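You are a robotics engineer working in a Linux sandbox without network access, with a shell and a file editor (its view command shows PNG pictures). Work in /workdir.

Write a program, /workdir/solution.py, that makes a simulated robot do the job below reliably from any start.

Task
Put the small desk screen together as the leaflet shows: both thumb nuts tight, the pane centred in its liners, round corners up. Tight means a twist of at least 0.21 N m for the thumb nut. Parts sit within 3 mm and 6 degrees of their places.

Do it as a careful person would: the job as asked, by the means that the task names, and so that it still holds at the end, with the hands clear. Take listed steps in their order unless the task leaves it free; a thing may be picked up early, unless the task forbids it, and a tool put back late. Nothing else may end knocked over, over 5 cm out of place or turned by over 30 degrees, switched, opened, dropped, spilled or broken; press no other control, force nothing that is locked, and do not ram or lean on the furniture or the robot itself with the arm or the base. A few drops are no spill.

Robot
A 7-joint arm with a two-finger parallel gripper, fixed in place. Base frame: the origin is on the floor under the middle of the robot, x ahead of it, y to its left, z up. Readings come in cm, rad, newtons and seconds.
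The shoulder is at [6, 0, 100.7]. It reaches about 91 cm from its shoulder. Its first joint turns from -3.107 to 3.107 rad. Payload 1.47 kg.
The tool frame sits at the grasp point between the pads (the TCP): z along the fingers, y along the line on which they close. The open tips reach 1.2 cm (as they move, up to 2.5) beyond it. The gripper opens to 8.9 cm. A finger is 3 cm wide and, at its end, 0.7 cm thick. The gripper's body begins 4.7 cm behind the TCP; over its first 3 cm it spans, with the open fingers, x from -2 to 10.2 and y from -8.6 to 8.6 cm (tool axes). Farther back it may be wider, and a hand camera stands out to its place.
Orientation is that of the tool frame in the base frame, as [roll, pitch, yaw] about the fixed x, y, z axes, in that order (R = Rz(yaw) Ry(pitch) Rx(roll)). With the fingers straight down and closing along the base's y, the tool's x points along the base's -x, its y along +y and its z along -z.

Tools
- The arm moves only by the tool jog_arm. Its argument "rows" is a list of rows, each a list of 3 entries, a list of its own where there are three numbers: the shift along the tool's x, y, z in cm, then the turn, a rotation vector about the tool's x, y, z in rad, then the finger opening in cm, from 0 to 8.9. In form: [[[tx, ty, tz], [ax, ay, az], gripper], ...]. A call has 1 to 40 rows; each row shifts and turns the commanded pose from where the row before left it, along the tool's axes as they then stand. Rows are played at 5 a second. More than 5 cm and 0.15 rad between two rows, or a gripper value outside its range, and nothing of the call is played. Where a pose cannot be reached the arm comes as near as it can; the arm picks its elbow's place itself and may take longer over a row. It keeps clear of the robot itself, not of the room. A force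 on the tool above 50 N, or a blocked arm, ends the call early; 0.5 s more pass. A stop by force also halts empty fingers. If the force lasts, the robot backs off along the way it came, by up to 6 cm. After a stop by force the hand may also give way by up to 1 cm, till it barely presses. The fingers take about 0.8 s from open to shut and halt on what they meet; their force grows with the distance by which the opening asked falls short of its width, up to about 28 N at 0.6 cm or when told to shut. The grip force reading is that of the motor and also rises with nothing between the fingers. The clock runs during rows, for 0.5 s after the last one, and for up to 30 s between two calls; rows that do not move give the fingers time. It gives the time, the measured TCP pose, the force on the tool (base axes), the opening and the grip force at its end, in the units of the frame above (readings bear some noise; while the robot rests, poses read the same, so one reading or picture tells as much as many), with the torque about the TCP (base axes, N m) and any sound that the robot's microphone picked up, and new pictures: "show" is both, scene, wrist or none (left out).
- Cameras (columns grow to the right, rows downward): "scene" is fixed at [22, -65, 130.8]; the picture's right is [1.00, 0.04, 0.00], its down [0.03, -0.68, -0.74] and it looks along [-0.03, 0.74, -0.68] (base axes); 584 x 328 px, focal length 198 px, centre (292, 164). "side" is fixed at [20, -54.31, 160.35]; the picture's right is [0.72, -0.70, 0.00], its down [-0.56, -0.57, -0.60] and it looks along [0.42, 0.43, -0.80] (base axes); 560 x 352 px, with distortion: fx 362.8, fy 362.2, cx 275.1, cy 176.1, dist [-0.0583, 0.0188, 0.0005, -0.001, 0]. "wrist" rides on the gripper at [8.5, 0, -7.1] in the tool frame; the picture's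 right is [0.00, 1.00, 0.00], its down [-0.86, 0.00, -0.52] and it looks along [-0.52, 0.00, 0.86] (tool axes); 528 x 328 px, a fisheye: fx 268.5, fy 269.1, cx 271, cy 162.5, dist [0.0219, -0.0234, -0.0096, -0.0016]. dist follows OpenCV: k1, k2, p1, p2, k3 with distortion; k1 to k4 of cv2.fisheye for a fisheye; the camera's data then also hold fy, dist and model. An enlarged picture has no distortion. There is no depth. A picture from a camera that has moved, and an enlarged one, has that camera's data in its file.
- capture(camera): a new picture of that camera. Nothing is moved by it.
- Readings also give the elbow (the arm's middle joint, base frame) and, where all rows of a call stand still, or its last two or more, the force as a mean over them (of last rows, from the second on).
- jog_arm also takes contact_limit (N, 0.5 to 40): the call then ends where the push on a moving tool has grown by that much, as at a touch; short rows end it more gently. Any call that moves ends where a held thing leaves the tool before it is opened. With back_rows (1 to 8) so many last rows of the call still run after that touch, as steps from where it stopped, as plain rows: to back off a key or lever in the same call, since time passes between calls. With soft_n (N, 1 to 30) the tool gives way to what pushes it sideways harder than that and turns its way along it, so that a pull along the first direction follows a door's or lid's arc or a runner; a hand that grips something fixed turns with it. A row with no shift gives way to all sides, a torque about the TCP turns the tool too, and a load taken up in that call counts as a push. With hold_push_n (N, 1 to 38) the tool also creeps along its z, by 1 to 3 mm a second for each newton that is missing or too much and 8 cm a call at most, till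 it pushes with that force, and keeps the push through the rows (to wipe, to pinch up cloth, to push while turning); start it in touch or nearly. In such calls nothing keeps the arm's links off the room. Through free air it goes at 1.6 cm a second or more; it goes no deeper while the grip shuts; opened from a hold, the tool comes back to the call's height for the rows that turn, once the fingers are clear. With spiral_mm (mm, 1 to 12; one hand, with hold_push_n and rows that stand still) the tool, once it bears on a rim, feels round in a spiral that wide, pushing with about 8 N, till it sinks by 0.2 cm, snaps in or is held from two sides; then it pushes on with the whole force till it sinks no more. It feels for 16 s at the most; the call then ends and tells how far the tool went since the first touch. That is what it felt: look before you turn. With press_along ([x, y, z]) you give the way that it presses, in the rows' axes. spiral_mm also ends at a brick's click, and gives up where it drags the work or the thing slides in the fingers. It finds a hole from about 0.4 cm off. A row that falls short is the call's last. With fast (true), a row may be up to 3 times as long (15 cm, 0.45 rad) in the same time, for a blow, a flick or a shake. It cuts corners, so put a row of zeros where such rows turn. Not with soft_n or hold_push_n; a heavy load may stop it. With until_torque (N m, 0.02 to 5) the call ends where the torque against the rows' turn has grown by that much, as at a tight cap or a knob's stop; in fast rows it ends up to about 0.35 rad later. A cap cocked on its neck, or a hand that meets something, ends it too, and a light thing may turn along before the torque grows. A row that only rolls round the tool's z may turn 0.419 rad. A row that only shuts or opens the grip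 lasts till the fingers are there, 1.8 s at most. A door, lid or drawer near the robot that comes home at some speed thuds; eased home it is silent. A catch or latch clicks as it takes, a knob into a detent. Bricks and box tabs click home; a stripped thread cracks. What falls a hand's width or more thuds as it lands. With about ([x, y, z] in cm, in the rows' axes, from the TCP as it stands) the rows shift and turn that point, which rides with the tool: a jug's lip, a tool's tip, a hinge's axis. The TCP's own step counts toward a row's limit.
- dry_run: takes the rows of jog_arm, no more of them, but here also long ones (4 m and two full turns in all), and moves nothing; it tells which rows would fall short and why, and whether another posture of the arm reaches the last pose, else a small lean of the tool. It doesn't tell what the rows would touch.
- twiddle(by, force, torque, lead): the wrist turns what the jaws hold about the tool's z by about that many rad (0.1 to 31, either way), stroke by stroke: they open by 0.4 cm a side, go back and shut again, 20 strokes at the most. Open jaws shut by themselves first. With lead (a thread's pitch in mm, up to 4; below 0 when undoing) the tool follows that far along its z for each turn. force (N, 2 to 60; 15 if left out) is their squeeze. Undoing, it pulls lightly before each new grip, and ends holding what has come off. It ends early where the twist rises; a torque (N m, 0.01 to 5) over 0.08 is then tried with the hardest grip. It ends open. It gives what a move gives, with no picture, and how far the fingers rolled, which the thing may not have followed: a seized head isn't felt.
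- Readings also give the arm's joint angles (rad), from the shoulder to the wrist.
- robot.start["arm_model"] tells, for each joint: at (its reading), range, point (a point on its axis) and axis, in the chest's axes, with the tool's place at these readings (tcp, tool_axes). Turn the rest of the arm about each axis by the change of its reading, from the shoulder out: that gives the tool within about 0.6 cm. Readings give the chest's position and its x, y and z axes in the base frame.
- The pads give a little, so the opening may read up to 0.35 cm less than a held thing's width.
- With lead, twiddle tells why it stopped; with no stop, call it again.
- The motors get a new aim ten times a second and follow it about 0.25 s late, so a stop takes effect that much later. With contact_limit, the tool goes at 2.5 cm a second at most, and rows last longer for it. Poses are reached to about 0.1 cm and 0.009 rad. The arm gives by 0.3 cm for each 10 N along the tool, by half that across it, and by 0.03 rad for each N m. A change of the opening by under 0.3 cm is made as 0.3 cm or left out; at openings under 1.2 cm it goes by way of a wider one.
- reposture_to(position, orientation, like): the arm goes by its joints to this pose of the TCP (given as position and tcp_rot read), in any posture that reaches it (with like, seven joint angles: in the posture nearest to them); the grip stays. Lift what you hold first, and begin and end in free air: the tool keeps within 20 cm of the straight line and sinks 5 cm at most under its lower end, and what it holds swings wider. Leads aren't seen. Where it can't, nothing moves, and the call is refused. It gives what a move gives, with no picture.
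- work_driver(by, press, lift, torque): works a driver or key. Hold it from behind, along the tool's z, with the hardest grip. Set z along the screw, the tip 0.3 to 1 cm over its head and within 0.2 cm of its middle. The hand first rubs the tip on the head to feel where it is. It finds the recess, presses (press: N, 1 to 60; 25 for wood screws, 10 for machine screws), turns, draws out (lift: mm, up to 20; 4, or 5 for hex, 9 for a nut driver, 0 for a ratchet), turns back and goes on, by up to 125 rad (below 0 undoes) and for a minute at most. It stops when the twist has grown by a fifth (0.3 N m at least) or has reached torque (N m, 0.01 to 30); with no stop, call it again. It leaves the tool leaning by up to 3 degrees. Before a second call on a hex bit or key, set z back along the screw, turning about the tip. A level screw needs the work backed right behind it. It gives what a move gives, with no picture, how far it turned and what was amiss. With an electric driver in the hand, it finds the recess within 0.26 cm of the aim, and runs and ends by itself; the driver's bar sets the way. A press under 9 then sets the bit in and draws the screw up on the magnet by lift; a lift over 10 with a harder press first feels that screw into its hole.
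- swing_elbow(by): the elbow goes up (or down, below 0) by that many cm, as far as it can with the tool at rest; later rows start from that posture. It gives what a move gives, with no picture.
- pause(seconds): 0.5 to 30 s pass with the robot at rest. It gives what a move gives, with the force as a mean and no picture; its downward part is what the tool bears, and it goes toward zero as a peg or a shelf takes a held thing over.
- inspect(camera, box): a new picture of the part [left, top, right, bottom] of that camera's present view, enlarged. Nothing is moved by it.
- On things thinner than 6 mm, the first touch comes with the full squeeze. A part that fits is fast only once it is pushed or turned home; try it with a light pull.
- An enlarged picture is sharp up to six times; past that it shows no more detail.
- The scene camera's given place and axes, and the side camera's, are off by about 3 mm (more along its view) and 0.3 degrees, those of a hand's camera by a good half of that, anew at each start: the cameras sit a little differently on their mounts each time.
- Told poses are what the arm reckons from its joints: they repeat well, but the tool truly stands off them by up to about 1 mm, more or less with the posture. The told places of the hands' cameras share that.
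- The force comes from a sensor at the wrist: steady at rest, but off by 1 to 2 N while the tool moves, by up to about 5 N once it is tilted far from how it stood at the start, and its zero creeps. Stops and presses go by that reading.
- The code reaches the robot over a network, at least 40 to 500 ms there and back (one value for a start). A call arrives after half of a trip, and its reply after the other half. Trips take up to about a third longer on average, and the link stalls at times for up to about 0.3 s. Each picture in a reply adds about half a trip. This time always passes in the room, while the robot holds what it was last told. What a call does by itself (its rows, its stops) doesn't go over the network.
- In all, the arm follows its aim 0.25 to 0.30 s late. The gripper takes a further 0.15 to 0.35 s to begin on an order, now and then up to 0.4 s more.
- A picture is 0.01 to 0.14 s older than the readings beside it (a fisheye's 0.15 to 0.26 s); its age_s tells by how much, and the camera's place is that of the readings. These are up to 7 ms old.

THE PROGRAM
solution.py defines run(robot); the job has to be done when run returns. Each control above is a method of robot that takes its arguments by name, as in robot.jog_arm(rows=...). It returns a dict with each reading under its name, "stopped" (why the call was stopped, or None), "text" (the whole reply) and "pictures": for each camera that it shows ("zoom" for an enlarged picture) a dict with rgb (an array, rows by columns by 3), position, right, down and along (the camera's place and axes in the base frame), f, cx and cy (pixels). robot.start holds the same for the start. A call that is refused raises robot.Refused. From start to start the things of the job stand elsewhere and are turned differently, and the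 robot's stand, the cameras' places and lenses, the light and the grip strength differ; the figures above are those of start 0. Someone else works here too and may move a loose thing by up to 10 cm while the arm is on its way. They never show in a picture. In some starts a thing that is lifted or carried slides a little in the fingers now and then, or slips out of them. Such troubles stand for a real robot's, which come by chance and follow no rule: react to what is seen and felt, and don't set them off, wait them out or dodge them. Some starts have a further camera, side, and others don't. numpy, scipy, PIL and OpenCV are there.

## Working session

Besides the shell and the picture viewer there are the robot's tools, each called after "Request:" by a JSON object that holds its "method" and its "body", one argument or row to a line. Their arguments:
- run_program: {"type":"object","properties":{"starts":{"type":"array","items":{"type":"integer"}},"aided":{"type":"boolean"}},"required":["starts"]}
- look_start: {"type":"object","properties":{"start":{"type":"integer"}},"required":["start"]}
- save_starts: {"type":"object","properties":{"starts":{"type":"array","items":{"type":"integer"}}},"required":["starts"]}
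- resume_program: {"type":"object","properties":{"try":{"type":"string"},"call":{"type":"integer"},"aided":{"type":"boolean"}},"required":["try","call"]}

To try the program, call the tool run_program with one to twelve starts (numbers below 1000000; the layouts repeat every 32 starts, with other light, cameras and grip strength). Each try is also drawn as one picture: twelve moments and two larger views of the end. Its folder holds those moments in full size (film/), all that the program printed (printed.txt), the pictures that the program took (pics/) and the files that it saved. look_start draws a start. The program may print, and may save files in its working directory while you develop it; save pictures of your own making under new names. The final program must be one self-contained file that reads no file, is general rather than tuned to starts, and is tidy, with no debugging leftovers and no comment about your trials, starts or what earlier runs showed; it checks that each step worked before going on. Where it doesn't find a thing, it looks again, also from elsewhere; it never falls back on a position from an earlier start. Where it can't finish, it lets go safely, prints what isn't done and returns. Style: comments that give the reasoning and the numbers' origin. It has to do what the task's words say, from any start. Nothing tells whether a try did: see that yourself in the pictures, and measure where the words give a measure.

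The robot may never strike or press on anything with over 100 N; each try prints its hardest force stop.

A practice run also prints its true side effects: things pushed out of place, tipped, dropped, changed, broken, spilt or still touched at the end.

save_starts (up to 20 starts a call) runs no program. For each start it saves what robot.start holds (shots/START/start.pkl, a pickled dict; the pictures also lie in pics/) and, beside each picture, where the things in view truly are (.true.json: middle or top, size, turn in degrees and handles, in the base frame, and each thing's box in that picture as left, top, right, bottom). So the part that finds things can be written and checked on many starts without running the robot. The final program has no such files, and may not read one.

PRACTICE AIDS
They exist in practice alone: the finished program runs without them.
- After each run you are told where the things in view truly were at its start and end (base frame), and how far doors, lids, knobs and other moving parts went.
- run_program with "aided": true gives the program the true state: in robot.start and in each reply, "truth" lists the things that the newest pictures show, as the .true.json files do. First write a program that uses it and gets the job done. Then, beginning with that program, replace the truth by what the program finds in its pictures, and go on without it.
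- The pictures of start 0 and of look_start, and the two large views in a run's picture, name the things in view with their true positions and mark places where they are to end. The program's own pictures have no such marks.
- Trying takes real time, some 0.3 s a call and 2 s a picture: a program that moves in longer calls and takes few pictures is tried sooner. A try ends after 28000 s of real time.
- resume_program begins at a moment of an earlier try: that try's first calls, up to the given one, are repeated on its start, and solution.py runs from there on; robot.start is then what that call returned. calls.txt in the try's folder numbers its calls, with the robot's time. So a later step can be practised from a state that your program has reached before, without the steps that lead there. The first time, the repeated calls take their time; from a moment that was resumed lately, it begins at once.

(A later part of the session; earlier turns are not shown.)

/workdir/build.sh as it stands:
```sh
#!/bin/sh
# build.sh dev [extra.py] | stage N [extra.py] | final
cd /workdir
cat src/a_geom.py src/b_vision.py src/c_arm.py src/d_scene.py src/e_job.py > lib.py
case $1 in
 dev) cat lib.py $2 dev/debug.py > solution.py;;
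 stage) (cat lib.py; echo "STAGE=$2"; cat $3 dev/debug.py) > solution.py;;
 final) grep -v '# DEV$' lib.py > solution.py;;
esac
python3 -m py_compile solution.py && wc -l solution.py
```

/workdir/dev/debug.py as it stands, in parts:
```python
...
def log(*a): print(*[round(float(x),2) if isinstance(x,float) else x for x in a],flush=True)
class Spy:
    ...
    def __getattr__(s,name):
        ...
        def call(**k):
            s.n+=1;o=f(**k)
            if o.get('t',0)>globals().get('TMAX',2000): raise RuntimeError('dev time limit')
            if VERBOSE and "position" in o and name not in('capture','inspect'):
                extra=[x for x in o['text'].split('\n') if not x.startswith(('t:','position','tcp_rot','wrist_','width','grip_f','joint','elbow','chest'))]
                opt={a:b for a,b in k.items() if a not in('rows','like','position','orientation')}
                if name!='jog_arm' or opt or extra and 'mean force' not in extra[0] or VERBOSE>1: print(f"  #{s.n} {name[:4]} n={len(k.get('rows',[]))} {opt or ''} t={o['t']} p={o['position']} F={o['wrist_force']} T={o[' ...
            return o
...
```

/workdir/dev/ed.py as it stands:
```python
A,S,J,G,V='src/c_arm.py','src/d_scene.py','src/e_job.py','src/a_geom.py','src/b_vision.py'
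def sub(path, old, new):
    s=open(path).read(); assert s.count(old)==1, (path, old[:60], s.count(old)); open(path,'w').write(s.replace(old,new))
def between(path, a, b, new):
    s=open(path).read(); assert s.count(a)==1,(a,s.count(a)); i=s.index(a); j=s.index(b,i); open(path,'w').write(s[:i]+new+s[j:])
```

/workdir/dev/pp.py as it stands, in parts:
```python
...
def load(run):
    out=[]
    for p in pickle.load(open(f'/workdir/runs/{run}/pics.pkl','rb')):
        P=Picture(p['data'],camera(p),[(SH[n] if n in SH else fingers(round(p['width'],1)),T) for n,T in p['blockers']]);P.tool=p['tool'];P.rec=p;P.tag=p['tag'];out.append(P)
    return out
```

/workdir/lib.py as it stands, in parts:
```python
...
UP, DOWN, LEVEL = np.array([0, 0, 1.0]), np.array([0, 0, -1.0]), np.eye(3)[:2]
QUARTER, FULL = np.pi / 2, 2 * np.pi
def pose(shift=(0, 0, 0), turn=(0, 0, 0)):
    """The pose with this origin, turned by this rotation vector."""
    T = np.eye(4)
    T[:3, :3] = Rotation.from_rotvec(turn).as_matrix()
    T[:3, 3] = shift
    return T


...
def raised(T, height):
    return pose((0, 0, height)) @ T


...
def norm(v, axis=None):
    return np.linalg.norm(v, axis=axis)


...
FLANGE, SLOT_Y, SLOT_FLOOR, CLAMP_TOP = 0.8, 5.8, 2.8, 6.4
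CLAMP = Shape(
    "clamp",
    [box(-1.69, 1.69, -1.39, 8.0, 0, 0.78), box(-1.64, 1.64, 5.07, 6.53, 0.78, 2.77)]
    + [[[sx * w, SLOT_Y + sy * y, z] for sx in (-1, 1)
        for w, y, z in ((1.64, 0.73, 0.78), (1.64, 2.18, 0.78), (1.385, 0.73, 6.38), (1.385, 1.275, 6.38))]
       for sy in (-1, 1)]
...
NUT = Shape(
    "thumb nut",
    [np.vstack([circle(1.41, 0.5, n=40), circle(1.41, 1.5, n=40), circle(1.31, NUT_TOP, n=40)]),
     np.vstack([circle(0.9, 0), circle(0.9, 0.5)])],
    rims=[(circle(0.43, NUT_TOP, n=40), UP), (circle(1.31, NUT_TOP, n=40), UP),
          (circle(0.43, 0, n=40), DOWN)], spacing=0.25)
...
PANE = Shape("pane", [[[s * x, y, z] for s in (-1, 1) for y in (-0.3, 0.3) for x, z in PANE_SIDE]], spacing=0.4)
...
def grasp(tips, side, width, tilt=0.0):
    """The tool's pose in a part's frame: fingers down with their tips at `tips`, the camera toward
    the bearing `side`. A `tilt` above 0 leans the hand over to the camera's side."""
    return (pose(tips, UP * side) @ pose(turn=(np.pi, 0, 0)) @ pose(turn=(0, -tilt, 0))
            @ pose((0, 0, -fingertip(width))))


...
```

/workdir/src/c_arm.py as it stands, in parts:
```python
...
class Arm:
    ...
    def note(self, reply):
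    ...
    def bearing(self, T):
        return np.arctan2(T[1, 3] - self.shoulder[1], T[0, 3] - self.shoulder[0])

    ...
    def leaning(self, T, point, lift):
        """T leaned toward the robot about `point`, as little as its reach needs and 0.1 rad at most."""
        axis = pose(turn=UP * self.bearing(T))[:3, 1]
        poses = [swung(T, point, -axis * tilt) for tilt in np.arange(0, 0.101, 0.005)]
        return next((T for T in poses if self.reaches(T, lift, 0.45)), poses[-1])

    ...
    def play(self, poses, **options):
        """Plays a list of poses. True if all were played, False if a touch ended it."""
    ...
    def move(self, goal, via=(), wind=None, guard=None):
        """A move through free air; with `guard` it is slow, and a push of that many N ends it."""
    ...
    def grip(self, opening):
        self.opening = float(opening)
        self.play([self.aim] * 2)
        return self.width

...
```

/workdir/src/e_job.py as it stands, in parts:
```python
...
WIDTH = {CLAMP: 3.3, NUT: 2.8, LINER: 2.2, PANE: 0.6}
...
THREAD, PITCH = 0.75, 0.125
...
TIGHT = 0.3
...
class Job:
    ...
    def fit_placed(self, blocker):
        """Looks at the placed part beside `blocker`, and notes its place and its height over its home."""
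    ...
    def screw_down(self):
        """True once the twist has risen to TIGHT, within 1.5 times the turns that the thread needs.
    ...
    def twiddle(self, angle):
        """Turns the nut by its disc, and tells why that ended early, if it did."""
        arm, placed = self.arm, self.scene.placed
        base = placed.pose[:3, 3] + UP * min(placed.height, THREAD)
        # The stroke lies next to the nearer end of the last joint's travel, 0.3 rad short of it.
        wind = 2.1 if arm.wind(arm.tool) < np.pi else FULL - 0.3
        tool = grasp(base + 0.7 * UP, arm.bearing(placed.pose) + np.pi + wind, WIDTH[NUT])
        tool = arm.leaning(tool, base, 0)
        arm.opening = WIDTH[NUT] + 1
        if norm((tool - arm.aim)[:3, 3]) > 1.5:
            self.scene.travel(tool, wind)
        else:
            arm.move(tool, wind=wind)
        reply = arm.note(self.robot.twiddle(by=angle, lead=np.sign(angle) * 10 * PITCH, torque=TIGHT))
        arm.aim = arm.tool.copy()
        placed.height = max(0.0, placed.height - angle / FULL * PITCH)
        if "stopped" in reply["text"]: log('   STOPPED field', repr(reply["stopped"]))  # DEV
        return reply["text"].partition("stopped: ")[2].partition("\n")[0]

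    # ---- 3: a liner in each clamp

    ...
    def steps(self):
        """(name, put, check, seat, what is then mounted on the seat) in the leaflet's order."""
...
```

```bash
cd /workdir && cat > /tmp/e3.py <<'EOF'
exec(open('dev/ed.py').read())
sub(J,'''        reply = arm.note(self.robot.twiddle(by=angle, lead=np.sign(angle) * 10 * PITCH, torque=TIGHT))
''','''        # A firm squeeze: pads that slip on the knurl would hide the rising twist.
        reply = arm.note(self.robot.twiddle(by=angle, lead=np.sign(angle) * 10 * PITCH, force=25, torque=TIGHT))
''')
sub(J,'''        if "stopped" in reply["text"]: log('   STOPPED field', repr(reply["stopped"]))  # DEV
        return reply["text"].partition("stopped: ")[2].partition("\\n")[0]
''','''        return reply["stopped"]
''')
sub('dev/debug.py',"'TMAX',2000","'TMAX',1500")
EOF
python3 /tmp/e3.py; ./build.sh dev; cat > sm.sh <<'EOF'
#!/bin/sh
# sm.sh NNN: summary of a batch
for d in /workdir/runs/$1_*; do printf "== ${d##*/} g$(grep -h -o ' g=[0-9.]*' $d/log.txt | cut -d= -f2 | sort -n | tail -1) tw$(grep -c twid $d/log.txt): "; grep -h 'Trouble:\|Stopped\|Error\|together\|PANE off\|HOP\|turn up' $d/log.txt | grep -v 'raise ' | sed 's/: stopped in row.*//; s/ yaw.*//' | cut -c1-110 | awk '/HOP/{printf "%.1f ", $NF; next} {printf "[%s] ", $0}' | tr -s ' '; echo; done
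EOF
chmod +x sm.sh
```

```text
1835 solution.py
```

Request:
{"method": "run_program", "body": {
  "starts": [15,41,53,40,50,54,57,52,35,46,44,49]
}}

```text
start 15: the program ran to its end; ended at 1507 s after 342 calls; force stops 0; side effects: none; picture: runs/024_start15/film.png
truly, at the start (base frame, cm): screen foot plate middle [65.4, -6.5, 76.5], turned 69.0 degrees; screen clamp middle [70.5, 34.5, 78.6], turned -85.0 degrees; clamp liner middle [60.5, 37.0, 77.6], turned -79.0 degrees; screen clamp middle [70.3, 25.5, 78.6], turned -96.0 degrees; clamp liner middle [60.4, 32.0, 77.6], turned -111.0 degrees; frosted pane middle [58.4, -33.9, 84.7], turned -2.0 degrees; thumb nut middle [60.3, 26.5, 76.2], turned -91.0 degrees; thumb nut middle [60.2, 21.3, 76.2], turned -91.0 degrees
truly, at the end (base frame, cm): screen foot plate middle [65.3, -6.6, 76.5], turned 69.0 degrees; screen clamp middle [69.1, 2.7, 79.0], turned 69.0 degrees; clamp liner middle [60.5, 37.0, 77.6], turned -79.0 degrees; screen clamp middle [61.9, -15.9, 79.0], turned 69.0 degrees; clamp liner middle [60.4, 32.0, 77.6], turned -111.0 degrees; frosted pane middle [58.4, -33.9, 84.7], turned -2.0 degrees; thumb nut middle [72.1, 1.6, 77.4], turned -13.0 degrees; thumb nut middle [65.0, -17.1, 77.4], turned 41.0 degrees; leaflet middle [91.7, -1.8, 88.3], turned -95.0 degrees; parts tray middle [66.9, 28.9, 75.5], turned -91.0 degrees; pane stand middle [58.4, -33.9, 77.2], turned -92.0 degrees
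truly, parts that move: spray trigger turns from 0 (shut) to 19 (open) degrees: -0 at the start, -0 to -0 on the way, -0 at the end

start 41: the program ran to its end; ended at 944 s after 295 calls; force stops 0; side effects: none; picture: runs/024_start41/film.png
truly, at the start (base frame, cm): screen foot plate middle [69.4, -16.2, 76.5], turned -105.0 degrees; screen clamp middle [69.0, 25.3, 78.6], turned -84.0 degrees; clamp liner middle [59.0, 27.5, 77.6], turned -78.0 degrees; screen clamp middle [69.1, 16.2, 78.6], turned -95.0 degrees; clamp liner middle [59.0, 22.5, 77.6], turned -110.0 degrees; frosted pane middle [61.6, -47.1, 84.7], turned -16.0 degrees; thumb nut middle [59.1, 17.0, 76.2], turned -90.0 degrees; thumb nut middle [59.1, 11.8, 76.2], turned -90.0 degrees; parts tray middle [65.6, 19.5, 75.5], turned -90.0 degrees
truly, at the end (base frame, cm): screen foot plate middle [69.4, -16.2, 76.5], turned -105.0 degrees; screen clamp middle [66.6, -25.8, 79.0], turned -105.0 degrees; clamp liner middle [74.3, -7.2, 80.8], turned 75.0 degrees; screen clamp middle [71.9, -6.5, 79.0], turned -105.0 degrees; clamp liner middle [69.0, -26.4, 80.8], turned 75.0 degrees; frosted pane middle [71.7, -16.8, 87.5], turned 75.0 degrees; thumb nut middle [63.5, -24.9, 77.4], turned -7.0 degrees; thumb nut middle [68.7, -5.6, 77.4], turned 48.0 degrees; leaflet middle [92.2, -14.6, 88.3], turned -91.0 degrees; parts tray middle [65.6, 19.5, 75.5], turned -90.0 degrees; pane stand middle [61.6, -47.1, 77.2], turned -106.0 degrees
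truly, parts that move: spray trigger turns from 0 (shut) to 19 (open) degrees: -0 at the start, -0 to -0 on the way, -0 at the end; spray nozzle turns from 0 (shut) to 90 (open) degrees: 0 at the start, 0 to 0 on the way, 0 at the end

start 53: the program ran to its end; ended at 1043 s after 277 calls; force stops 0; side effects: none; picture: runs/024_start53/film.png
truly, at the start (base frame, cm): screen foot plate middle [65.5, -4.0, 76.5], turned -86.0 degrees; screen clamp middle [69.6, 36.3, 78.6], turned -82.0 degrees; clamp liner middle [59.5, 38.2, 77.6], turned -76.0 degrees; screen clamp middle [69.9, 27.3, 78.6], turned -93.0 degrees; clamp liner middle [59.7, 33.2, 77.6], turned -108.0 degrees; frosted pane middle [67.2, -33.8, 84.7], turned 11.0 degrees; thumb nut middle [59.9, 27.7, 76.2], turned -88.0 degrees; thumb nut middle [60.1, 22.5, 76.2], turned -88.0 degrees; pane stand middle [67.2, -33.8, 77.2], turned -79.0 degrees
truly, at the end (base frame, cm): screen foot plate middle [65.4, -4.1, 76.5], turned -86.0 degrees; screen clamp middle [66.0, -14.0, 79.0], turned -86.0 degrees; clamp liner middle [67.2, 6.1, 80.8], turned 94.0 degrees; screen clamp middle [64.7, 5.9, 79.0], turned -86.0 degrees; clamp liner middle [68.5, -13.9, 80.8], turned 94.0 degrees; frosted pane middle [67.9, -3.9, 87.5], turned 94.0 degrees; thumb nut middle [62.7, -14.3, 77.4], turned 17.0 degrees; thumb nut middle [61.3, 5.7, 77.4], turned 76.0 degrees; pane stand middle [67.2, -33.8, 77.2], turned -79.0 degrees
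truly, parts that move: spray trigger turns from 0 (shut) to 19 (open) degrees: -0 at the start, -0 to -0 on the way, -0 at the end

start 40: the program ran to its end; ended at 1015 s after 290 calls; force stops 0; side effects: none; picture: runs/024_start40/film.png
truly, at the start (base frame, cm): screen foot plate middle [58.2, -23.0, 76.5], turned -135.0 degrees; screen clamp middle [59.9, 19.0, 78.6], turned -62.0 degrees; clamp liner middle [49.8, 17.3, 77.6], turned -56.0 degrees; screen clamp middle [63.3, 10.6, 78.6], turned -73.0 degrees; clamp liner middle [51.6, 12.7, 77.6], turned -88.0 degrees; frosted pane middle [61.3, -50.4, 84.7], turned -6.0 degrees; thumb nut middle [53.7, 7.6, 76.2], turned -68.0 degrees; thumb nut middle [55.7, 2.8, 76.2], turned -68.0 degrees
truly, at the end (base frame, cm): screen foot plate middle [58.2, -23.0, 76.5], turned -135.0 degrees; screen clamp middle [65.2, -15.8, 79.0], turned -135.0 degrees; clamp liner middle [67.0, -17.6, 80.8], turned 45.0 degrees; screen clamp middle [51.1, -30.0, 79.0], turned -135.0 degrees; clamp liner middle [52.9, -31.8, 80.8], turned 45.0 degrees; frosted pane middle [59.9, -24.7, 87.5], turned 45.0 degrees; thumb nut middle [48.7, -27.7, 77.4], turned 78.0 degrees; thumb nut middle [62.8, -13.5, 77.4], turned 26.0 degrees; parts tray middle [58.8, 12.4, 75.5], turned -68.0 degrees; leaflet middle [87.8, -13.0, 88.3], turned -87.0 degrees
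truly, parts that move: spray trigger turns from 0 (shut) to 19 (open) degrees: -0 at the start, -0 to -0 on the way, -0 at the end; spray nozzle turns from 0 (shut) to 90 (open) degrees: 0 at the start, 0 to 0 on the way, 0 at the end

start 50: the program ran to its end; ended at 910 s after 277 calls; force stops 0; side effects: none; picture: runs/024_start50/film.png
truly, at the start (base frame, cm): screen foot plate middle [61.6, 1.3, 76.5], turned -92.0 degrees; screen clamp middle [66.6, 39.4, 78.6], turned -85.0 degrees; clamp liner middle [56.6, 41.9, 77.6], turned -79.0 degrees; screen clamp middle [66.5, 30.4, 78.6], turned -96.0 degrees; clamp liner middle [56.6, 36.9, 77.6], turned -111.0 degrees; frosted pane middle [61.0, -30.8, 84.7], turned 19.0 degrees; thumb nut middle [56.5, 31.4, 76.2], turned -91.0 degrees; thumb nut middle [56.4, 26.2, 76.2], turned -91.0 degrees
truly, at the end (base frame, cm): screen foot plate middle [61.6, 1.3, 76.5], turned -92.0 degrees; screen clamp middle [61.2, -8.7, 79.0], turned -92.0 degrees; clamp liner middle [64.4, 11.2, 80.8], turned 88.0 degrees; screen clamp middle [61.8, 11.2, 79.0], turned -92.0 degrees; clamp liner middle [63.7, -8.8, 80.8], turned 88.0 degrees; frosted pane middle [64.1, 1.1, 87.5], turned 88.0 degrees; thumb nut middle [57.8, -8.6, 77.4], turned 9.0 degrees; thumb nut middle [58.6, 11.4, 77.4], turned 68.0 degrees; leaflet middle [87.8, 1.1, 88.3], turned -89.0 degrees; pane stand middle [61.0, -30.8, 77.2], turned -71.0 degrees
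truly, parts that move: spray trigger turns from 0 (shut) to 19 (open) degrees: -0 at the start, -0 to -0 on the way, -0 at the end; spray nozzle turns from 0 (shut) to 90 (open) degrees: 0 at the start, 0 to 0 on the way, 0 at the end

start 54: the program ran to its end; ended at 1315 s after 320 calls; force stops 0; side effects: none; picture: runs/024_start54/film.png
truly, at the start (base frame, cm): screen foot plate middle [63.7, -9.7, 76.5], turned 125.0 degrees; screen clamp middle [70.8, 30.4, 78.6], turned -83.0 degrees; clamp liner middle [60.7, 32.5, 77.6], turned -77.0 degrees; screen clamp middle [71.0, 21.4, 78.6], turned -94.0 degrees; clamp liner middle [60.8, 27.5, 77.6], turned -109.0 degrees; frosted pane middle [63.2, -38.8, 84.7], turned 18.0 degrees; thumb nut middle [61.0, 22.0, 76.2], turned -89.0 degrees; thumb nut middle [61.1, 16.8, 76.2], turned -89.0 degrees
truly, at the end (base frame, cm): screen foot plate middle [63.7, -9.7, 76.5], turned 125.0 degrees; screen clamp middle [58.1, -1.4, 79.0], turned 125.0 degrees; clamp liner middle [67.4, -19.3, 80.8], turned 125.0 degrees; screen clamp middle [69.5, -17.8, 79.0], turned 125.0 degrees; clamp liner middle [56.1, -2.9, 80.8], turned 125.0 degrees; frosted pane middle [61.8, -11.2, 87.5], turned -55.0 degrees; thumb nut middle [60.8, 0.4, 77.4], turned 43.0 degrees; thumb nut middle [72.1, -16.0, 77.4], turned 107.0 degrees; pane stand middle [63.2, -38.8, 77.2], turned -72.0 degrees
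truly, parts that move: spray trigger turns from 0 (shut) to 19 (open) degrees: -0 at the start, -0 to -0 on the way, -0 at the end; spray nozzle turns from 0 (shut) to 90 (open) degrees: 0 at the start, 0 to 0 on the way, 0 at the end

start 57: the program ran to its end; ended at 968 s after 289 calls; force stops 0; side effects: none; picture: runs/024_start57/film.png
truly, at the start (base frame, cm): screen foot plate middle [63.9, -2.9, 76.5], turned 115.0 degrees; screen clamp middle [68.5, 37.5, 78.6], turned -77.0 degrees; clamp liner middle [58.3, 38.6, 77.6], turned -71.0 degrees; screen clamp middle [69.6, 28.6, 78.6], turned -88.0 degrees; clamp liner middle [58.9, 33.6, 77.6], turned -103.0 degrees; frosted pane middle [63.8, -29.0, 84.7], turned 0.0 degrees; thumb nut middle [59.6, 28.1, 76.2], turned -83.0 degrees; thumb nut middle [60.2, 23.0, 76.2], turned -83.0 degrees; parts tray middle [65.7, 31.4, 75.5], turned -83.0 degrees
truly, at the end (base frame, cm): screen foot plate middle [63.8, -2.9, 76.5], turned 115.0 degrees; screen clamp middle [59.6, 6.1, 79.0], turned 115.0 degrees; clamp liner middle [66.0, -13.0, 80.8], turned 116.0 degrees; screen clamp middle [68.3, -11.9, 79.0], turned 115.0 degrees; clamp liner middle [57.3, 5.0, 80.8], turned 116.0 degrees; frosted pane middle [61.7, -4.0, 87.5], turned -64.0 degrees; thumb nut middle [62.6, 7.6, 77.4], turned 45.0 degrees; thumb nut middle [71.2, -10.5, 77.4], turned 107.0 degrees; pane stand middle [63.8, -29.0, 77.2], turned -90.0 degrees
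truly, parts that move: spray trigger turns from 0 (shut) to 19 (open) degrees: -0 at the start, -0 to -0 on the way, -0 at the end; spray nozzle turns from 0 (shut) to 90 (open) degrees: 0 at the start, 0 to 0 on the way, 0 at the end

start 52: the program ran to its end; ended at 1501 s after 228 calls; force stops 0; side effects: none; picture: runs/024_start52/film.png
truly, at the start (base frame, cm): screen foot plate middle [70.4, -20.0, 76.5], turned 79.0 degrees; screen clamp middle [73.4, 22.8, 78.6], turned -83.0 degrees; clamp liner middle [63.3, 25.0, 77.6], turned -77.0 degrees; screen clamp middle [73.5, 13.8, 78.6], turned -94.0 degrees; clamp liner middle [63.4, 20.0, 77.6], turned -109.0 degrees; frosted pane middle [72.0, -50.5, 84.7], turned -19.0 degrees; thumb nut middle [63.5, 14.5, 76.2], turned -89.0 degrees; thumb nut middle [63.5, 9.3, 76.2], turned -89.0 degrees; parts tray middle [69.9, 17.1, 75.5], turned -89.0 degrees
truly, at the end (base frame, cm): screen foot plate middle [69.5, -19.9, 76.5], turned 76.0 degrees; screen clamp middle [72.0, -10.3, 79.0], turned 76.0 degrees; clamp liner middle [63.3, 25.0, 77.6], turned -77.0 degrees; screen clamp middle [67.1, -29.6, 79.0], turned 76.0 degrees; clamp liner middle [63.4, 20.0, 77.6], turned -109.0 degrees; frosted pane middle [72.0, -50.5, 84.7], turned -19.0 degrees; thumb nut middle [63.5, 14.5, 76.2], turned -89.0 degrees; thumb nut middle [70.4, -30.4, 77.4], turned 61.0 degrees; pane stand middle [72.0, -50.5, 77.2], turned -109.0 degrees; leaflet middle [96.1, -15.0, 88.3], turned -90.0 degrees; spray bottle middle [106.4, -48.1, 85.0], turned -71.0 degrees; spray head middle [106.6, -48.6, 88.4], turned -71.0 degrees
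truly, parts that move: spray trigger turns from 0 (shut) to 19 (open) degrees: -0 at the start, -0 to -0 on the way, -0 at the end; spray nozzle turns from 0 (shut) to 90 (open) degrees: 0 at the start, 0 to 0 on the way, 0 at the end

start 35: the program ran to its end; ended at 961 s after 275 calls; force stops 0; side effects: none; picture: runs/024_start35/film.png
truly, at the start (base frame, cm): screen foot plate middle [66.2, -14.0, 76.5], turned 115.0 degrees; screen clamp middle [68.2, 25.7, 78.6], turned -81.0 degrees; clamp liner middle [58.1, 27.4, 77.6], turned -75.0 degrees; screen clamp middle [68.7, 16.7, 78.6], turned -92.0 degrees; clamp liner middle [58.4, 22.4, 77.6], turned -107.0 degrees; frosted pane middle [68.7, -48.4, 84.7], turned -22.0 degrees; thumb nut middle [58.7, 16.9, 76.2], turned -87.0 degrees; thumb nut middle [59.0, 11.7, 76.2], turned -87.0 degrees; pane stand middle [68.7, -48.4, 77.2], turned -112.0 degrees
truly, at the end (base frame, cm): screen foot plate middle [66.1, -14.1, 76.5], turned 115.0 degrees; screen clamp middle [62.1, -5.0, 79.0], turned 115.0 degrees; clamp liner middle [68.2, -24.2, 80.8], turned 115.0 degrees; screen clamp middle [70.5, -23.1, 79.0], turned 115.0 degrees; clamp liner middle [59.8, -6.0, 80.8], turned 115.0 degrees; frosted pane middle [64.1, -15.1, 87.5], turned -66.0 degrees; thumb nut middle [65.0, -3.6, 77.4], turned 47.0 degrees; thumb nut middle [73.4, -21.7, 77.4], turned 100.0 degrees; pane stand middle [68.7, -48.4, 77.2], turned -112.0 degrees
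truly, parts that move: spray trigger turns from 0 (shut) to 19 (open) degrees: -0 at the start, -0 to -0 on the way, -0 at the end; spray nozzle turns from 0 (shut) to 90 (open) degrees: 0 at the start, 0 to 0 on the way, 0 at the end

start 46: the program ran to its end; ended at 1249 s after 362 calls; force stops 0; side effects: none; picture: runs/024_start46/film.png
truly, at the start (base frame, cm): screen foot plate middle [61.2, -3.0, 76.5], turned -70.0 degrees; screen clamp middle [66.2, 36.1, 78.6], turned -83.0 degrees; clamp liner middle [56.2, 38.2, 77.6], turned -77.0 degrees; screen clamp middle [66.4, 27.1, 78.6], turned -94.0 degrees; clamp liner middle [56.3, 33.2, 77.6], turned -109.0 degrees; frosted pane middle [56.1, -36.9, 84.7], turned -6.0 degrees; thumb nut middle [56.4, 27.7, 76.2], turned -89.0 degrees; thumb nut middle [56.5, 22.5, 76.2], turned -89.0 degrees; parts tray middle [62.8, 30.3, 75.5], turned -89.0 degrees; leaflet middle [87.4, -0.1, 88.3], turned -89.0 degrees
truly, at the end (base frame, cm): screen foot plate middle [61.1, -3.1, 76.5], turned -70.0 degrees; screen clamp middle [64.4, -12.6, 79.0], turned -70.0 degrees; clamp liner middle [59.8, 7.1, 80.8], turned 110.0 degrees; screen clamp middle [57.5, 6.2, 79.0], turned -70.0 degrees; clamp liner middle [66.8, -11.7, 80.8], turned 110.0 degrees; frosted pane middle [63.3, -2.3, 87.5], turned -70.0 degrees; thumb nut middle [61.3, -13.6, 77.4], turned 41.0 degrees; thumb nut middle [54.4, 5.1, 77.4], turned 79.0 degrees; pane stand middle [56.1, -36.9, 77.2], turned -96.0 degrees; leaflet middle [87.4, -0.1, 88.3], turned -89.0 degrees
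truly, parts that move: spray trigger turns from 0 (shut) to 19 (open) degrees: -0 at the start, -0 to -0 on the way, -0 at the end; spray nozzle turns from 0 (shut) to 90 (open) degrees: 0 at the start, 0 to 0 on the way, 0 at the end

start 44: the program ran to its end; ended at 925 s after 305 calls; force stops 0; side effects: none; picture: runs/024_start44/film.png
truly, at the start (base frame, cm): screen foot plate middle [69.4, -14.9, 76.5], turned -98.0 degrees; screen clamp middle [71.5, 26.3, 78.6], turned -83.0 degrees; clamp liner middle [61.5, 28.4, 77.6], turned -77.0 degrees; screen clamp middle [71.6, 17.2, 78.6], turned -94.0 degrees; clamp liner middle [61.5, 23.4, 77.6], turned -109.0 degrees; frosted pane middle [58.6, -45.8, 84.7], turned -2.0 degrees; thumb nut middle [61.6, 17.9, 76.2], turned -89.0 degrees; thumb nut middle [61.7, 12.7, 76.2], turned -89.0 degrees; parts tray middle [68.1, 20.5, 75.5], turned -89.0 degrees
truly, at the end (base frame, cm): screen foot plate middle [69.3, -14.9, 76.5], turned -98.0 degrees; screen clamp middle [67.8, -24.8, 79.0], turned -98.0 degrees; clamp liner middle [73.1, -5.4, 80.8], turned 82.0 degrees; screen clamp middle [70.6, -5.1, 79.0], turned -98.0 degrees; clamp liner middle [70.3, -25.2, 80.8], turned 82.0 degrees; frosted pane middle [71.7, -15.3, 87.5], turned -98.0 degrees; thumb nut middle [64.5, -24.3, 77.4], turned 6.0 degrees; thumb nut middle [67.4, -4.5, 77.4], turned 76.0 degrees; leaflet middle [92.7, -13.6, 88.3], turned -86.0 degrees; pane stand middle [58.6, -45.8, 77.2], turned -92.0 degrees
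truly, parts that move: spray trigger turns from 0 (shut) to 19 (open) degrees: -0 at the start, -0 to -0 on the way, -0 at the end; spray nozzle turns from 0 (shut) to 90 (open) degrees: 0 at the start, 0 to 0 on the way, 0 at the end

start 49: the program ran to its end; ended at 1220 s after 326 calls; force stops 0; side effects: none; picture: runs/024_start49/film.png
truly, at the start (base frame, cm): screen foot plate middle [66.2, -2.8, 76.5], turned -88.0 degrees; screen clamp middle [69.3, 39.7, 78.6], turned -79.0 degrees; clamp liner middle [59.1, 41.1, 77.6], turned -73.0 degrees; screen clamp middle [70.1, 30.8, 78.6], turned -90.0 degrees; clamp liner middle [59.6, 36.1, 77.6], turned -105.0 degrees; frosted pane middle [64.4, -33.3, 84.7], turned 16.0 degrees; thumb nut middle [60.0, 30.7, 76.2], turned -85.0 degrees; thumb nut middle [60.5, 25.5, 76.2], turned -85.0 degrees
truly, at the end (base frame, cm): screen foot plate middle [66.2, -2.8, 76.5], turned -88.0 degrees; screen clamp middle [66.6, -12.8, 79.0], turned -88.0 degrees; clamp liner middle [68.3, 7.3, 80.8], turned 92.0 degrees; screen clamp middle [65.7, 7.2, 79.0], turned -88.0 degrees; clamp liner middle [69.0, -12.8, 80.8], turned 92.0 degrees; frosted pane middle [68.7, -2.7, 87.5], turned 92.0 degrees; thumb nut middle [63.2, -12.9, 77.4], turned 20.0 degrees; thumb nut middle [62.3, 7.0, 77.4], turned 67.0 degrees; pane stand middle [64.4, -33.3, 77.2], turned -74.0 degrees; leaflet middle [92.6, 1.7, 88.3], turned -83.0 degrees
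truly, parts that move: spray trigger turns from 0 (shut) to 19 (open) degrees: -0 at the start, -0 to -0 on the way, -0 at the end; spray nozzle turns from 0 (shut) to 90 (open) degrees: 0 at the start, 0 to 0 on the way, 0 at the end
```

```bash
cd /workdir; ./sm.sh 024
```

```text
== 024_start15 g21.3 tw94: 0.2 0.1 [Trouble: the clamp is not where it was.] 0.0 0.7 0.1 [RuntimeError: dev time limit] 
== 024_start35 g25.4 tw44: 0.1 0.1 -0.1 -0.0 -0.2 -0.1 0.1 [ PANE off [-0.02, 0.02, 0.11]] [The screen is put together.] 
== 024_start40 g28.4 tw45: 0.1 0.1 -0.0 -0.0 -0.2 -0.4 -0.1 [ PANE off [0.18, -0.0, 0.08]] [ PANE off [-0.06, -0.02, 0.1]] [The screen is put together.] 
== 024_start41 g26.2 tw44: 0.1 0.3 -0.0 0.1 -0.2 -0.0 0.1 [ PANE off [-0.22, 0.03, 0.08]] [ PANE off [0.01, 0.01, 0.12]] [The screen is put together.] 
== 024_start44 g28.5 tw44: 0.5 0.2 0.0 0.1 -0.1 2.8 2.8 -0.0 -0.1 [ PANE off [0.09, -0.02, 0.1]] [The screen is put together.] 
== 024_start46 g21.4 tw57: 0.3 0.2 0.7 0.7 0.1 0.8 0.8 0.1 -0.3 -0.1 -0.1 [ PANE off [-0.21, 0.01, 0.04]] [ PANE off [0.01, -0.01, 0.05]] [The screen is put together.] 
== 024_start49 g24.4 tw64: 0.1 0.1 0.0 0.0 -0.0 0.0 -0.1 [ PANE off [0.02, -0.11, 0.08]] [The screen is put together.] 
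== 024_start50 g28.3 tw44: 0.2 0.1 -0.0 -0.0 -0.2 -0.1 0.1 [ PANE off [-0.09, -0.04, 0.05]] [The screen is put together.] 
== 024_start52 g21.7 tw59: 0.1 0.2 -0.0 [Trouble: the nut was not turned: it turns too hard, or the strokes slip, at about 0.29 N m.] [Trouble: the nut was not turned: the grip shut on nothing.] [RuntimeError: dev time limit] 
== 024_start53 g28.5 tw45: 0.1 0.1 0.1 -0.0 -0.2 -0.1 0.6 [ PANE off [-0.01, -0.03, 0.06]] [The screen is put together.] 
== 024_start54 g23.5 tw64: 0.1 0.1 0.1 0.0 -0.6 -0.1 0.1 [ PANE off [0.09, 0.01, 0.11]] [The screen is put together.] 
== 024_start57 g28.5 tw44: 0.1 0.1 -0.0 -0.1 -0.3 -0.4 -0.0 [ PANE off [-0.19, -0.0, 0.05]] [ PANE off [0.0, 0.07, 0.11]] [The screen is put together.] 
```

```bash
cd /workdir && for s in 52 46 49; do echo == $s; grep 'twid\|PLACED' runs/024_start$s/log.txt | sed "s/.*#\([0-9]*\) .* t=\([0-9.]*\) p=\[\([^]]*\)\].*T=\[\([^]]*\)\] w=\([0-9.]*\).*rolled: \([-0-9.]*\)', 'strokes: \([0-9]*\)'\(.*\)/#\1 \2 [\3] w\5 r\6 s\7\8/" | awk 'NR>22' | awk '!/r1.798 s2\]/ || NR%5==0' | cut -c1-150 | head -24; done
```

```text
== 52
#134 587.0 [71.77, -30.45, 79.74] w4.25 r1.798 s3]
#136 605.7 [71.86, -30.39, 79.74] w4.15 r1.798 s3]
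#138 625.3 [71.78, -30.53, 79.78] w4.28 r1.798 s3]
#140 653.3 [71.84, -30.41, 79.76] w4.2 r1.798 s4]
#142 673.1 [71.91, -30.47, 79.81] w4.28 r1.798 s3]
#144 692.8 [71.8, -30.45, 79.8] w4.25 r1.798 s3]
#146 712.3 [71.74, -30.42, 79.74] w4.25 r1.798 s3]
#148 732.0 [71.78, -30.42, 79.78] w4.25 r1.798 s3]
#150 752.1 [71.78, -30.41, 79.81] w4.25 r1.798 s3]
#152 779.0 [71.76, -30.4, 79.73] w4.25 r1.745 s4, 'stopped: it turns too hard, or the strokes slip, at about 0.29 N m']
   PLACED off [-0.01, 0.28, 0.05] yaw -0.0 lean 0.2
#164 827.4 [71.6, -30.46, 79.76] w4.25 r1.798 s3]
#166 846.9 [71.63, -30.42, 79.78] w4.25 r1.798 s3]
#168 866.6 [71.61, -30.41, 79.71] w4.25 r1.798 s3]
#170 894.1 [71.58, -30.46, 79.79] w4.25 r1.798 s3]
#172 913.4 [71.68, -30.41, 79.65] w4.25 r1.798 s3]
#174 941.1 [71.59, -30.41, 79.84] w4.25 r1.798 s3]
#176 959.9 [71.54, -30.46, 79.71] w4.25 r1.798 s3]
#178 987.6 [71.58, -30.43, 79.73] w4.25 r1.798 s3]
#180 1015.1 [71.57, -30.4, 79.7] w4.25 r1.798 s3]
#182 1034.8 [71.62, -30.48, 79.72] w4.25 r1.798 s3]
#184 1063.0 [71.53, -30.41, 79.74] w4.25 r1.798 s3]
#186 1081.9 [71.47, -30.5, 79.79] w4.25 r1.798 s3]
#188 1113.5 [71.62, -30.42, 80.62] w0.0 r0.349 s1, 'stopped: the grip shut on nothing']
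== 46
#151 485.4 [54.52, 5.15, 79.79] w4.28 r1.798 s3]
#155 512.5 [54.45, 5.13, 79.7] w4.25 r1.798 s2]
#161 561.1 [54.5, 5.13, 79.72] w4.12 r1.798 s3]
#165 596.6 [54.42, 5.13, 79.72] w4.12 r1.798 s3]
#167 618.7 [54.41, 5.1, 79.66] w4.12 r1.798 s3]
#169 640.4 [54.48, 5.15, 79.62] w4.12 r1.798 s3]
   PLACED off [0.03, -0.1, 0.07] yaw 0.0 lean 0.2
   PLACED off [0.06, -0.08, 0.08] yaw 0.0 lean 0.3
#176 661.5 [54.43, 5.13, 79.79] w4.12 r1.798 s2]
#178 683.0 [54.4, 5.08, 79.79] w4.12 r1.798 s3]
#180 714.4 [54.37, 5.1, 79.63] w4.12 r1.798 s4]
#183 743.7 [54.42, 5.12, 79.65] w4.28 r0.82 s2, 'stopped: the twist at the wrist rose to the torque asked for']
   PLACED off [-0.01, -0.03, 0.06] yaw 0.0 lean 0.5
   PLACED off [-0.05, -0.07, 0.9] yaw -0.0 lean 0.1
#242 874.0 [61.38, -13.67, 80.31] w4.2 r1.798 s2]
#252 935.9 [61.4, -13.65, 80.16] w4.15 r1.798 s2]
#262 995.8 [61.35, -13.67, 79.99] w4.15 r1.798 s2]
#272 1056.5 [61.38, -13.68, 79.85] w4.2 r1.798 s2]
#276 1086.5 [61.33, -13.57, 79.72] w4.2 r0.175 s2, 'stopped: the twist at the wrist rose to the torque asked for']
   PLACED off [0.01, -0.1, 0.14] yaw 0.0 lean 0.4
   PLACED off [-0.02, -0.02, -0.02] yaw -0.0 lean 0.2
   PLACED off [-0.03, -0.01, -0.02] yaw 0.1 lean 0.3
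== 49
#129 445.0 [62.37, 7.02, 79.74] w4.15 r1.798 s3]
#133 471.2 [62.42, 6.86, 79.73] w4.2 r1.798 s2]
#143 545.5 [62.39, 7.07, 79.81] w4.15 r1.798 s3]
   PLACED off [0.09, -0.07, -0.03] yaw 0.0 lean 0.3
   PLACED off [0.1, -0.07, -0.04] yaw 0.0 lean 0.3
#154 591.4 [62.34, 6.98, 79.78] w4.2 r1.798 s2]
#164 655.7 [62.37, 7.1, 79.72] w4.12 r1.798 s2]
#168 691.3 [62.38, 7.08, 79.64] w4.12 r1.798 s3]
#172 721.6 [62.35, 7.02, 79.83] w4.15 r0.489 s2, 'stopped: the twist at the wrist rose to the torque asked for']
   PLACED off [-0.06, 0.05, -0.01] yaw 0.0 lean 0.3
   PLACED off [0.02, 0.02, 0.68] yaw 0.0 lean 0.2
#207 815.7 [63.15, -12.97, 80.36] w4.15 r1.798 s2]
#217 876.0 [63.22, -12.96, 80.15] w4.2 r1.798 s2]
#227 936.4 [63.17, -12.94, 79.95] w4.2 r1.798 s2]
#237 996.9 [63.15, -12.96, 79.72] w4.2 r1.798 s2]
#245 1064.0 [63.16, -12.97, 79.77] w4.24 r1.169 s4, 'stopped: the twist at the wrist rose to the torque asked for']
   PLACED off [0.01, -0.08, -0.01] yaw -0.0 lean 0.5
   PLACED off [0.03, 0.05, 0.06] yaw 0.1 lean 0.1
   PLACED off [0.0, -0.04, 0.04] yaw 0.1 lean 0.1
```

```bash
cd /workdir && cat > dev/tq.py <<'EOF'
TMAX=900
def dev_extra(job,steps):
    global TIGHT
    arm,scene=job.arm,job.scene
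    def ang():
        r=job.robot.capture(camera='wrist'); p=scene.placed.pose[:3,3]
        n=[t for t in r['truth'] if 'nut' in t['name']]
        t=min(n,key=lambda t:norm(np.array(t['centre'])[:2]-p[:2])); pl=[q for q in r['truth'] if 'plate' in q['name']]
        return t['yaw'],t['centre'],pl[0]['yaw'] if pl else None
    def own(n,step,**k):
        base=scene.placed.pose[:3,3]
        wind=0.4 if arm.wind(arm.tool)<np.pi else FULL-2.1
        arm.move(arm.leaning(grasp(base+0.7*UP,arm.bearing(scene.placed.pose)+np.pi+(2.1 if wind<1 else FULL-.3),WIDTH[NUT]),base,0),wind=2.1 if wind<1 else FULL-.3)
        arm.play([arm.aim]*2); z=arm.reply['wrist_torque'][2]; arm.grip(0); log('OWN zero',z,'shut',arm.reply['wrist_torque'],arm.force,arm.reply['grip_force'],ang())
        for i in range(n):
            T=arm.aim@pose(turn=(0,0,step)); arm.play([arm.aim@pose(turn=(0,0,step/2)),T],**k); a=arm.reply['wrist_torque'][2]-z
            arm.play([arm.aim]*3)
            log('OWN',i,'tq %.2f %.2f'%(a,arm.reply['wrist_torque'][2]-z),arm.force,'q7 %.2f'%arm.reply['joint angles'][6],ang()[::2])
        arm.grip(3.8); log('OWN open',ang())
    def check(_):
        global TIGHT
        placed=scene.placed; clamp=(CLAMP,raised(placed.pose,-FLANGE-0.25))
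        placed.pose[:2,3]=job.fit_placed(clamp)[:2,3]
        TIGHT=0.08; job.screw_down(); log('SEATED',ang())
        own(12,0.12)
        for tq in (0.25,0.23):
            TIGHT=0.4; log('undo',job.twiddle(-1.5),ang()); TIGHT=tq
            for i in range(4):
                s=job.twiddle(1.8); log('REDO',tq,s,ang())
                if s: break
        own(3,0.12)
        raise RuntimeError('done')
    return [steps[0],(steps[2][0],steps[2][1],check)+steps[2][3:]]
EOF
./build.sh dev dev/tq.py; python3 - <<'EOF'
import json,glob
d=json.load(open(glob.glob('/workdir/shots/0/**/*wrist*.true.json',recursive=True)[0])); print(str(d)[:700])
EOF
```

```text
1868 solution.py
{'time_s': 0.0, 'things': [{'name': 'screen foot plate', 'centre': [67.2, -21.6, 76.5], 'size': [34.0, 11.8, 3.0], 'yaw': -65.0, 'tilt': 0, 'foot_top_z': [75.0, 78.0], 'box': [34, 161, 149, 257]}, {'name': 'screen clamp', 'centre': [71.8, 20.1, 78.6], 'size': [3.4, 9.4, 6.4], 'yaw': -84.0, 'tilt': 0, 'foot_top_z': [75.4, 81.8], 'box': [258, 220, 283, 276]}, {'name': 'clamp liner', 'centre': [61.8, 22.3, 77.6], 'size': [2.2, 1.9, 4.5], 'yaw': -78.0, 'tilt': 0, 'foot_top_z': [75.4, 79.9], 'box': [276, 194, 293, 221]}, {'name': 'screen clamp', 'centre': [71.9, 11.1, 78.6], 'size': [3.4, 9.4, 6.4], 'yaw': -95.0, 'tilt': 0, 'foot_top_z': [75.4, 81.8], 'box': [211, 219, 235, 275]}, {'name': 'clamp
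```

Request:
{"method": "run_program", "body": {
  "starts": [15,52,49,53],
  "aided": true
}}

```text
start 15: the program ran to its end; ended at 554 s after 183 calls; force stops 0; side effects: none; picture: runs/025_start15/film.png
truly, at the start (base frame, cm): screen foot plate middle [65.4, -6.5, 76.5], turned 69.0 degrees; screen clamp middle [70.5, 34.5, 78.6], turned -85.0 degrees; clamp liner middle [60.5, 37.0, 77.6], turned -79.0 degrees; screen clamp middle [70.3, 25.5, 78.6], turned -96.0 degrees; clamp liner middle [60.4, 32.0, 77.6], turned -111.0 degrees; frosted pane middle [58.4, -33.9, 84.7], turned -2.0 degrees; thumb nut middle [60.3, 26.5, 76.2], turned -91.0 degrees; thumb nut middle [60.2, 21.3, 76.2], turned -91.0 degrees
truly, at the end (base frame, cm): screen foot plate middle [65.3, -6.5, 76.5], turned 69.0 degrees; screen clamp middle [70.5, 34.5, 78.6], turned -85.0 degrees; clamp liner middle [60.5, 37.0, 77.6], turned -79.0 degrees; screen clamp middle [62.0, -16.0, 79.0], turned 69.0 degrees; clamp liner middle [60.4, 32.0, 77.6], turned -111.0 degrees; frosted pane middle [58.4, -33.9, 84.7], turned -2.0 degrees; thumb nut middle [60.3, 26.5, 76.2], turned -91.0 degrees; thumb nut middle [65.0, -17.1, 77.4], turned 54.0 degrees; pane stand middle [58.4, -33.9, 77.2], turned -92.0 degrees; leaflet middle [91.7, -1.8, 88.3], turned -95.0 degrees; spray bottle middle [101.4, -33.1, 85.0], turned -71.0 degrees; spray head middle [101.6, -33.6, 88.4], turned -71.0 degrees
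truly, parts that move: spray trigger turns from 0 (shut) to 19 (open) degrees: -0 at the start, -0 to -0 on the way, -0 at the end

start 52: the program ran to its end; ended at 738 s after 195 calls; force stops 0; side effects: none; picture: runs/025_start52/film.png
truly, at the start (base frame, cm): screen foot plate middle [70.4, -20.0, 76.5], turned 79.0 degrees; screen clamp middle [73.4, 22.8, 78.6], turned -83.0 degrees; clamp liner middle [63.3, 25.0, 77.6], turned -77.0 degrees; screen clamp middle [73.5, 13.8, 78.6], turned -94.0 degrees; clamp liner middle [63.4, 20.0, 77.6], turned -109.0 degrees; frosted pane middle [72.0, -50.5, 84.7], turned -19.0 degrees; thumb nut middle [63.5, 14.5, 76.2], turned -89.0 degrees; thumb nut middle [63.5, 9.3, 76.2], turned -89.0 degrees; parts tray middle [69.9, 17.1, 75.5], turned -89.0 degrees
truly, at the end (base frame, cm): screen foot plate middle [70.4, -20.0, 76.5], turned 79.0 degrees; screen clamp middle [73.4, 22.8, 78.6], turned -83.0 degrees; clamp liner middle [63.3, 25.0, 77.6], turned -77.0 degrees; screen clamp middle [68.5, -29.9, 79.0], turned 79.0 degrees; clamp liner middle [63.4, 20.0, 77.6], turned -109.0 degrees; frosted pane middle [72.0, -50.5, 84.7], turned -19.0 degrees; thumb nut middle [63.5, 14.5, 76.2], turned -89.0 degrees; thumb nut middle [71.8, -30.4, 77.4], turned 61.0 degrees; pane stand middle [72.0, -50.5, 77.2], turned -109.0 degrees; leaflet middle [96.1, -15.0, 88.3], turned -90.0 degrees; spray bottle middle [106.4, -48.1, 85.0], turned -71.0 degrees; spray head middle [106.6, -48.6, 88.4], turned -71.0 degrees; spray trigger middle [107.6, -51.5, 96.0], turned to -0.0 degrees (shut 0.0, open 19.0)
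truly, parts that move: spray trigger turns from 0 (shut) to 19 (open) degrees: -0 at the start, -0 to -0 on the way, -0 at the end; spray nozzle turns from 0 (shut) to 90 (open) degrees: 0 at the start, 0 to 0 on the way, 0 at the end

start 49: the program ran to its end; ended at 527 s after 182 calls; force stops 0; side effects: none; picture: runs/025_start49/film.png
truly, at the start (base frame, cm): screen foot plate middle [66.2, -2.8, 76.5], turned -88.0 degrees; screen clamp middle [69.3, 39.7, 78.6], turned -79.0 degrees; clamp liner middle [59.1, 41.1, 77.6], turned -73.0 degrees; screen clamp middle [70.1, 30.8, 78.6], turned -90.0 degrees; clamp liner middle [59.6, 36.1, 77.6], turned -105.0 degrees; frosted pane middle [64.4, -33.3, 84.7], turned 16.0 degrees; thumb nut middle [60.0, 30.7, 76.2], turned -85.0 degrees; thumb nut middle [60.5, 25.5, 76.2], turned -85.0 degrees
truly, at the end (base frame, cm): screen foot plate middle [66.2, -2.8, 76.5], turned -88.0 degrees; screen clamp middle [69.3, 39.7, 78.6], turned -79.0 degrees; clamp liner middle [59.1, 41.1, 77.6], turned -73.0 degrees; screen clamp middle [65.7, 7.2, 79.0], turned -88.0 degrees; clamp liner middle [59.6, 36.1, 77.6], turned -105.0 degrees; frosted pane middle [64.4, -33.3, 84.7], turned 16.0 degrees; thumb nut middle [60.0, 30.7, 76.2], turned -85.0 degrees; thumb nut middle [62.3, 7.0, 77.4], turned 77.0 degrees; parts tray middle [66.3, 33.7, 75.5], turned -85.0 degrees; leaflet middle [92.6, 1.7, 88.3], turned -83.0 degrees; pane stand middle [64.4, -33.3, 77.2], turned -74.0 degrees
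truly, parts that move: spray trigger turns from 0 (shut) to 19 (open) degrees: -0 at the start, -0 to -0 on the way, -0 at the end; spray nozzle turns from 0 (shut) to 90 (open) degrees: 0 at the start, 0 to 0 on the way, 0 at the end

start 53: the program ran to its end; ended at 588 s after 180 calls; force stops 0; side effects: none; picture: runs/025_start53/film.png
truly, at the start (base frame, cm): screen foot plate middle [65.5, -4.0, 76.5], turned -86.0 degrees; screen clamp middle [69.6, 36.3, 78.6], turned -82.0 degrees; clamp liner middle [59.5, 38.2, 77.6], turned -76.0 degrees; screen clamp middle [69.9, 27.3, 78.6], turned -93.0 degrees; clamp liner middle [59.7, 33.2, 77.6], turned -108.0 degrees; frosted pane middle [67.2, -33.8, 84.7], turned 11.0 degrees; thumb nut middle [59.9, 27.7, 76.2], turned -88.0 degrees; thumb nut middle [60.1, 22.5, 76.2], turned -88.0 degrees; pane stand middle [67.2, -33.8, 77.2], turned -79.0 degrees
truly, at the end (base frame, cm): screen foot plate middle [65.5, -4.1, 76.5], turned -86.0 degrees; screen clamp middle [69.6, 36.3, 78.6], turned -82.0 degrees; clamp liner middle [59.5, 38.2, 77.6], turned -76.0 degrees; screen clamp middle [64.6, 5.9, 79.0], turned -86.0 degrees; clamp liner middle [59.7, 33.2, 77.6], turned -108.0 degrees; frosted pane middle [67.2, -33.8, 84.7], turned 11.0 degrees; thumb nut middle [59.9, 27.7, 76.2], turned -88.0 degrees; thumb nut middle [61.4, 5.7, 77.4], turned 69.0 degrees; parts tray middle [66.3, 30.5, 75.5], turned -88.0 degrees; leaflet middle [92.5, 3.4, 88.3], turned -97.0 degrees; pane stand middle [67.2, -33.8, 77.2], turned -79.0 degrees
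truly, parts that move: spray trigger turns from 0 (shut) to 19 (open) degrees: -0 at the start, -0 to -0 on the way, -0 at the end
```

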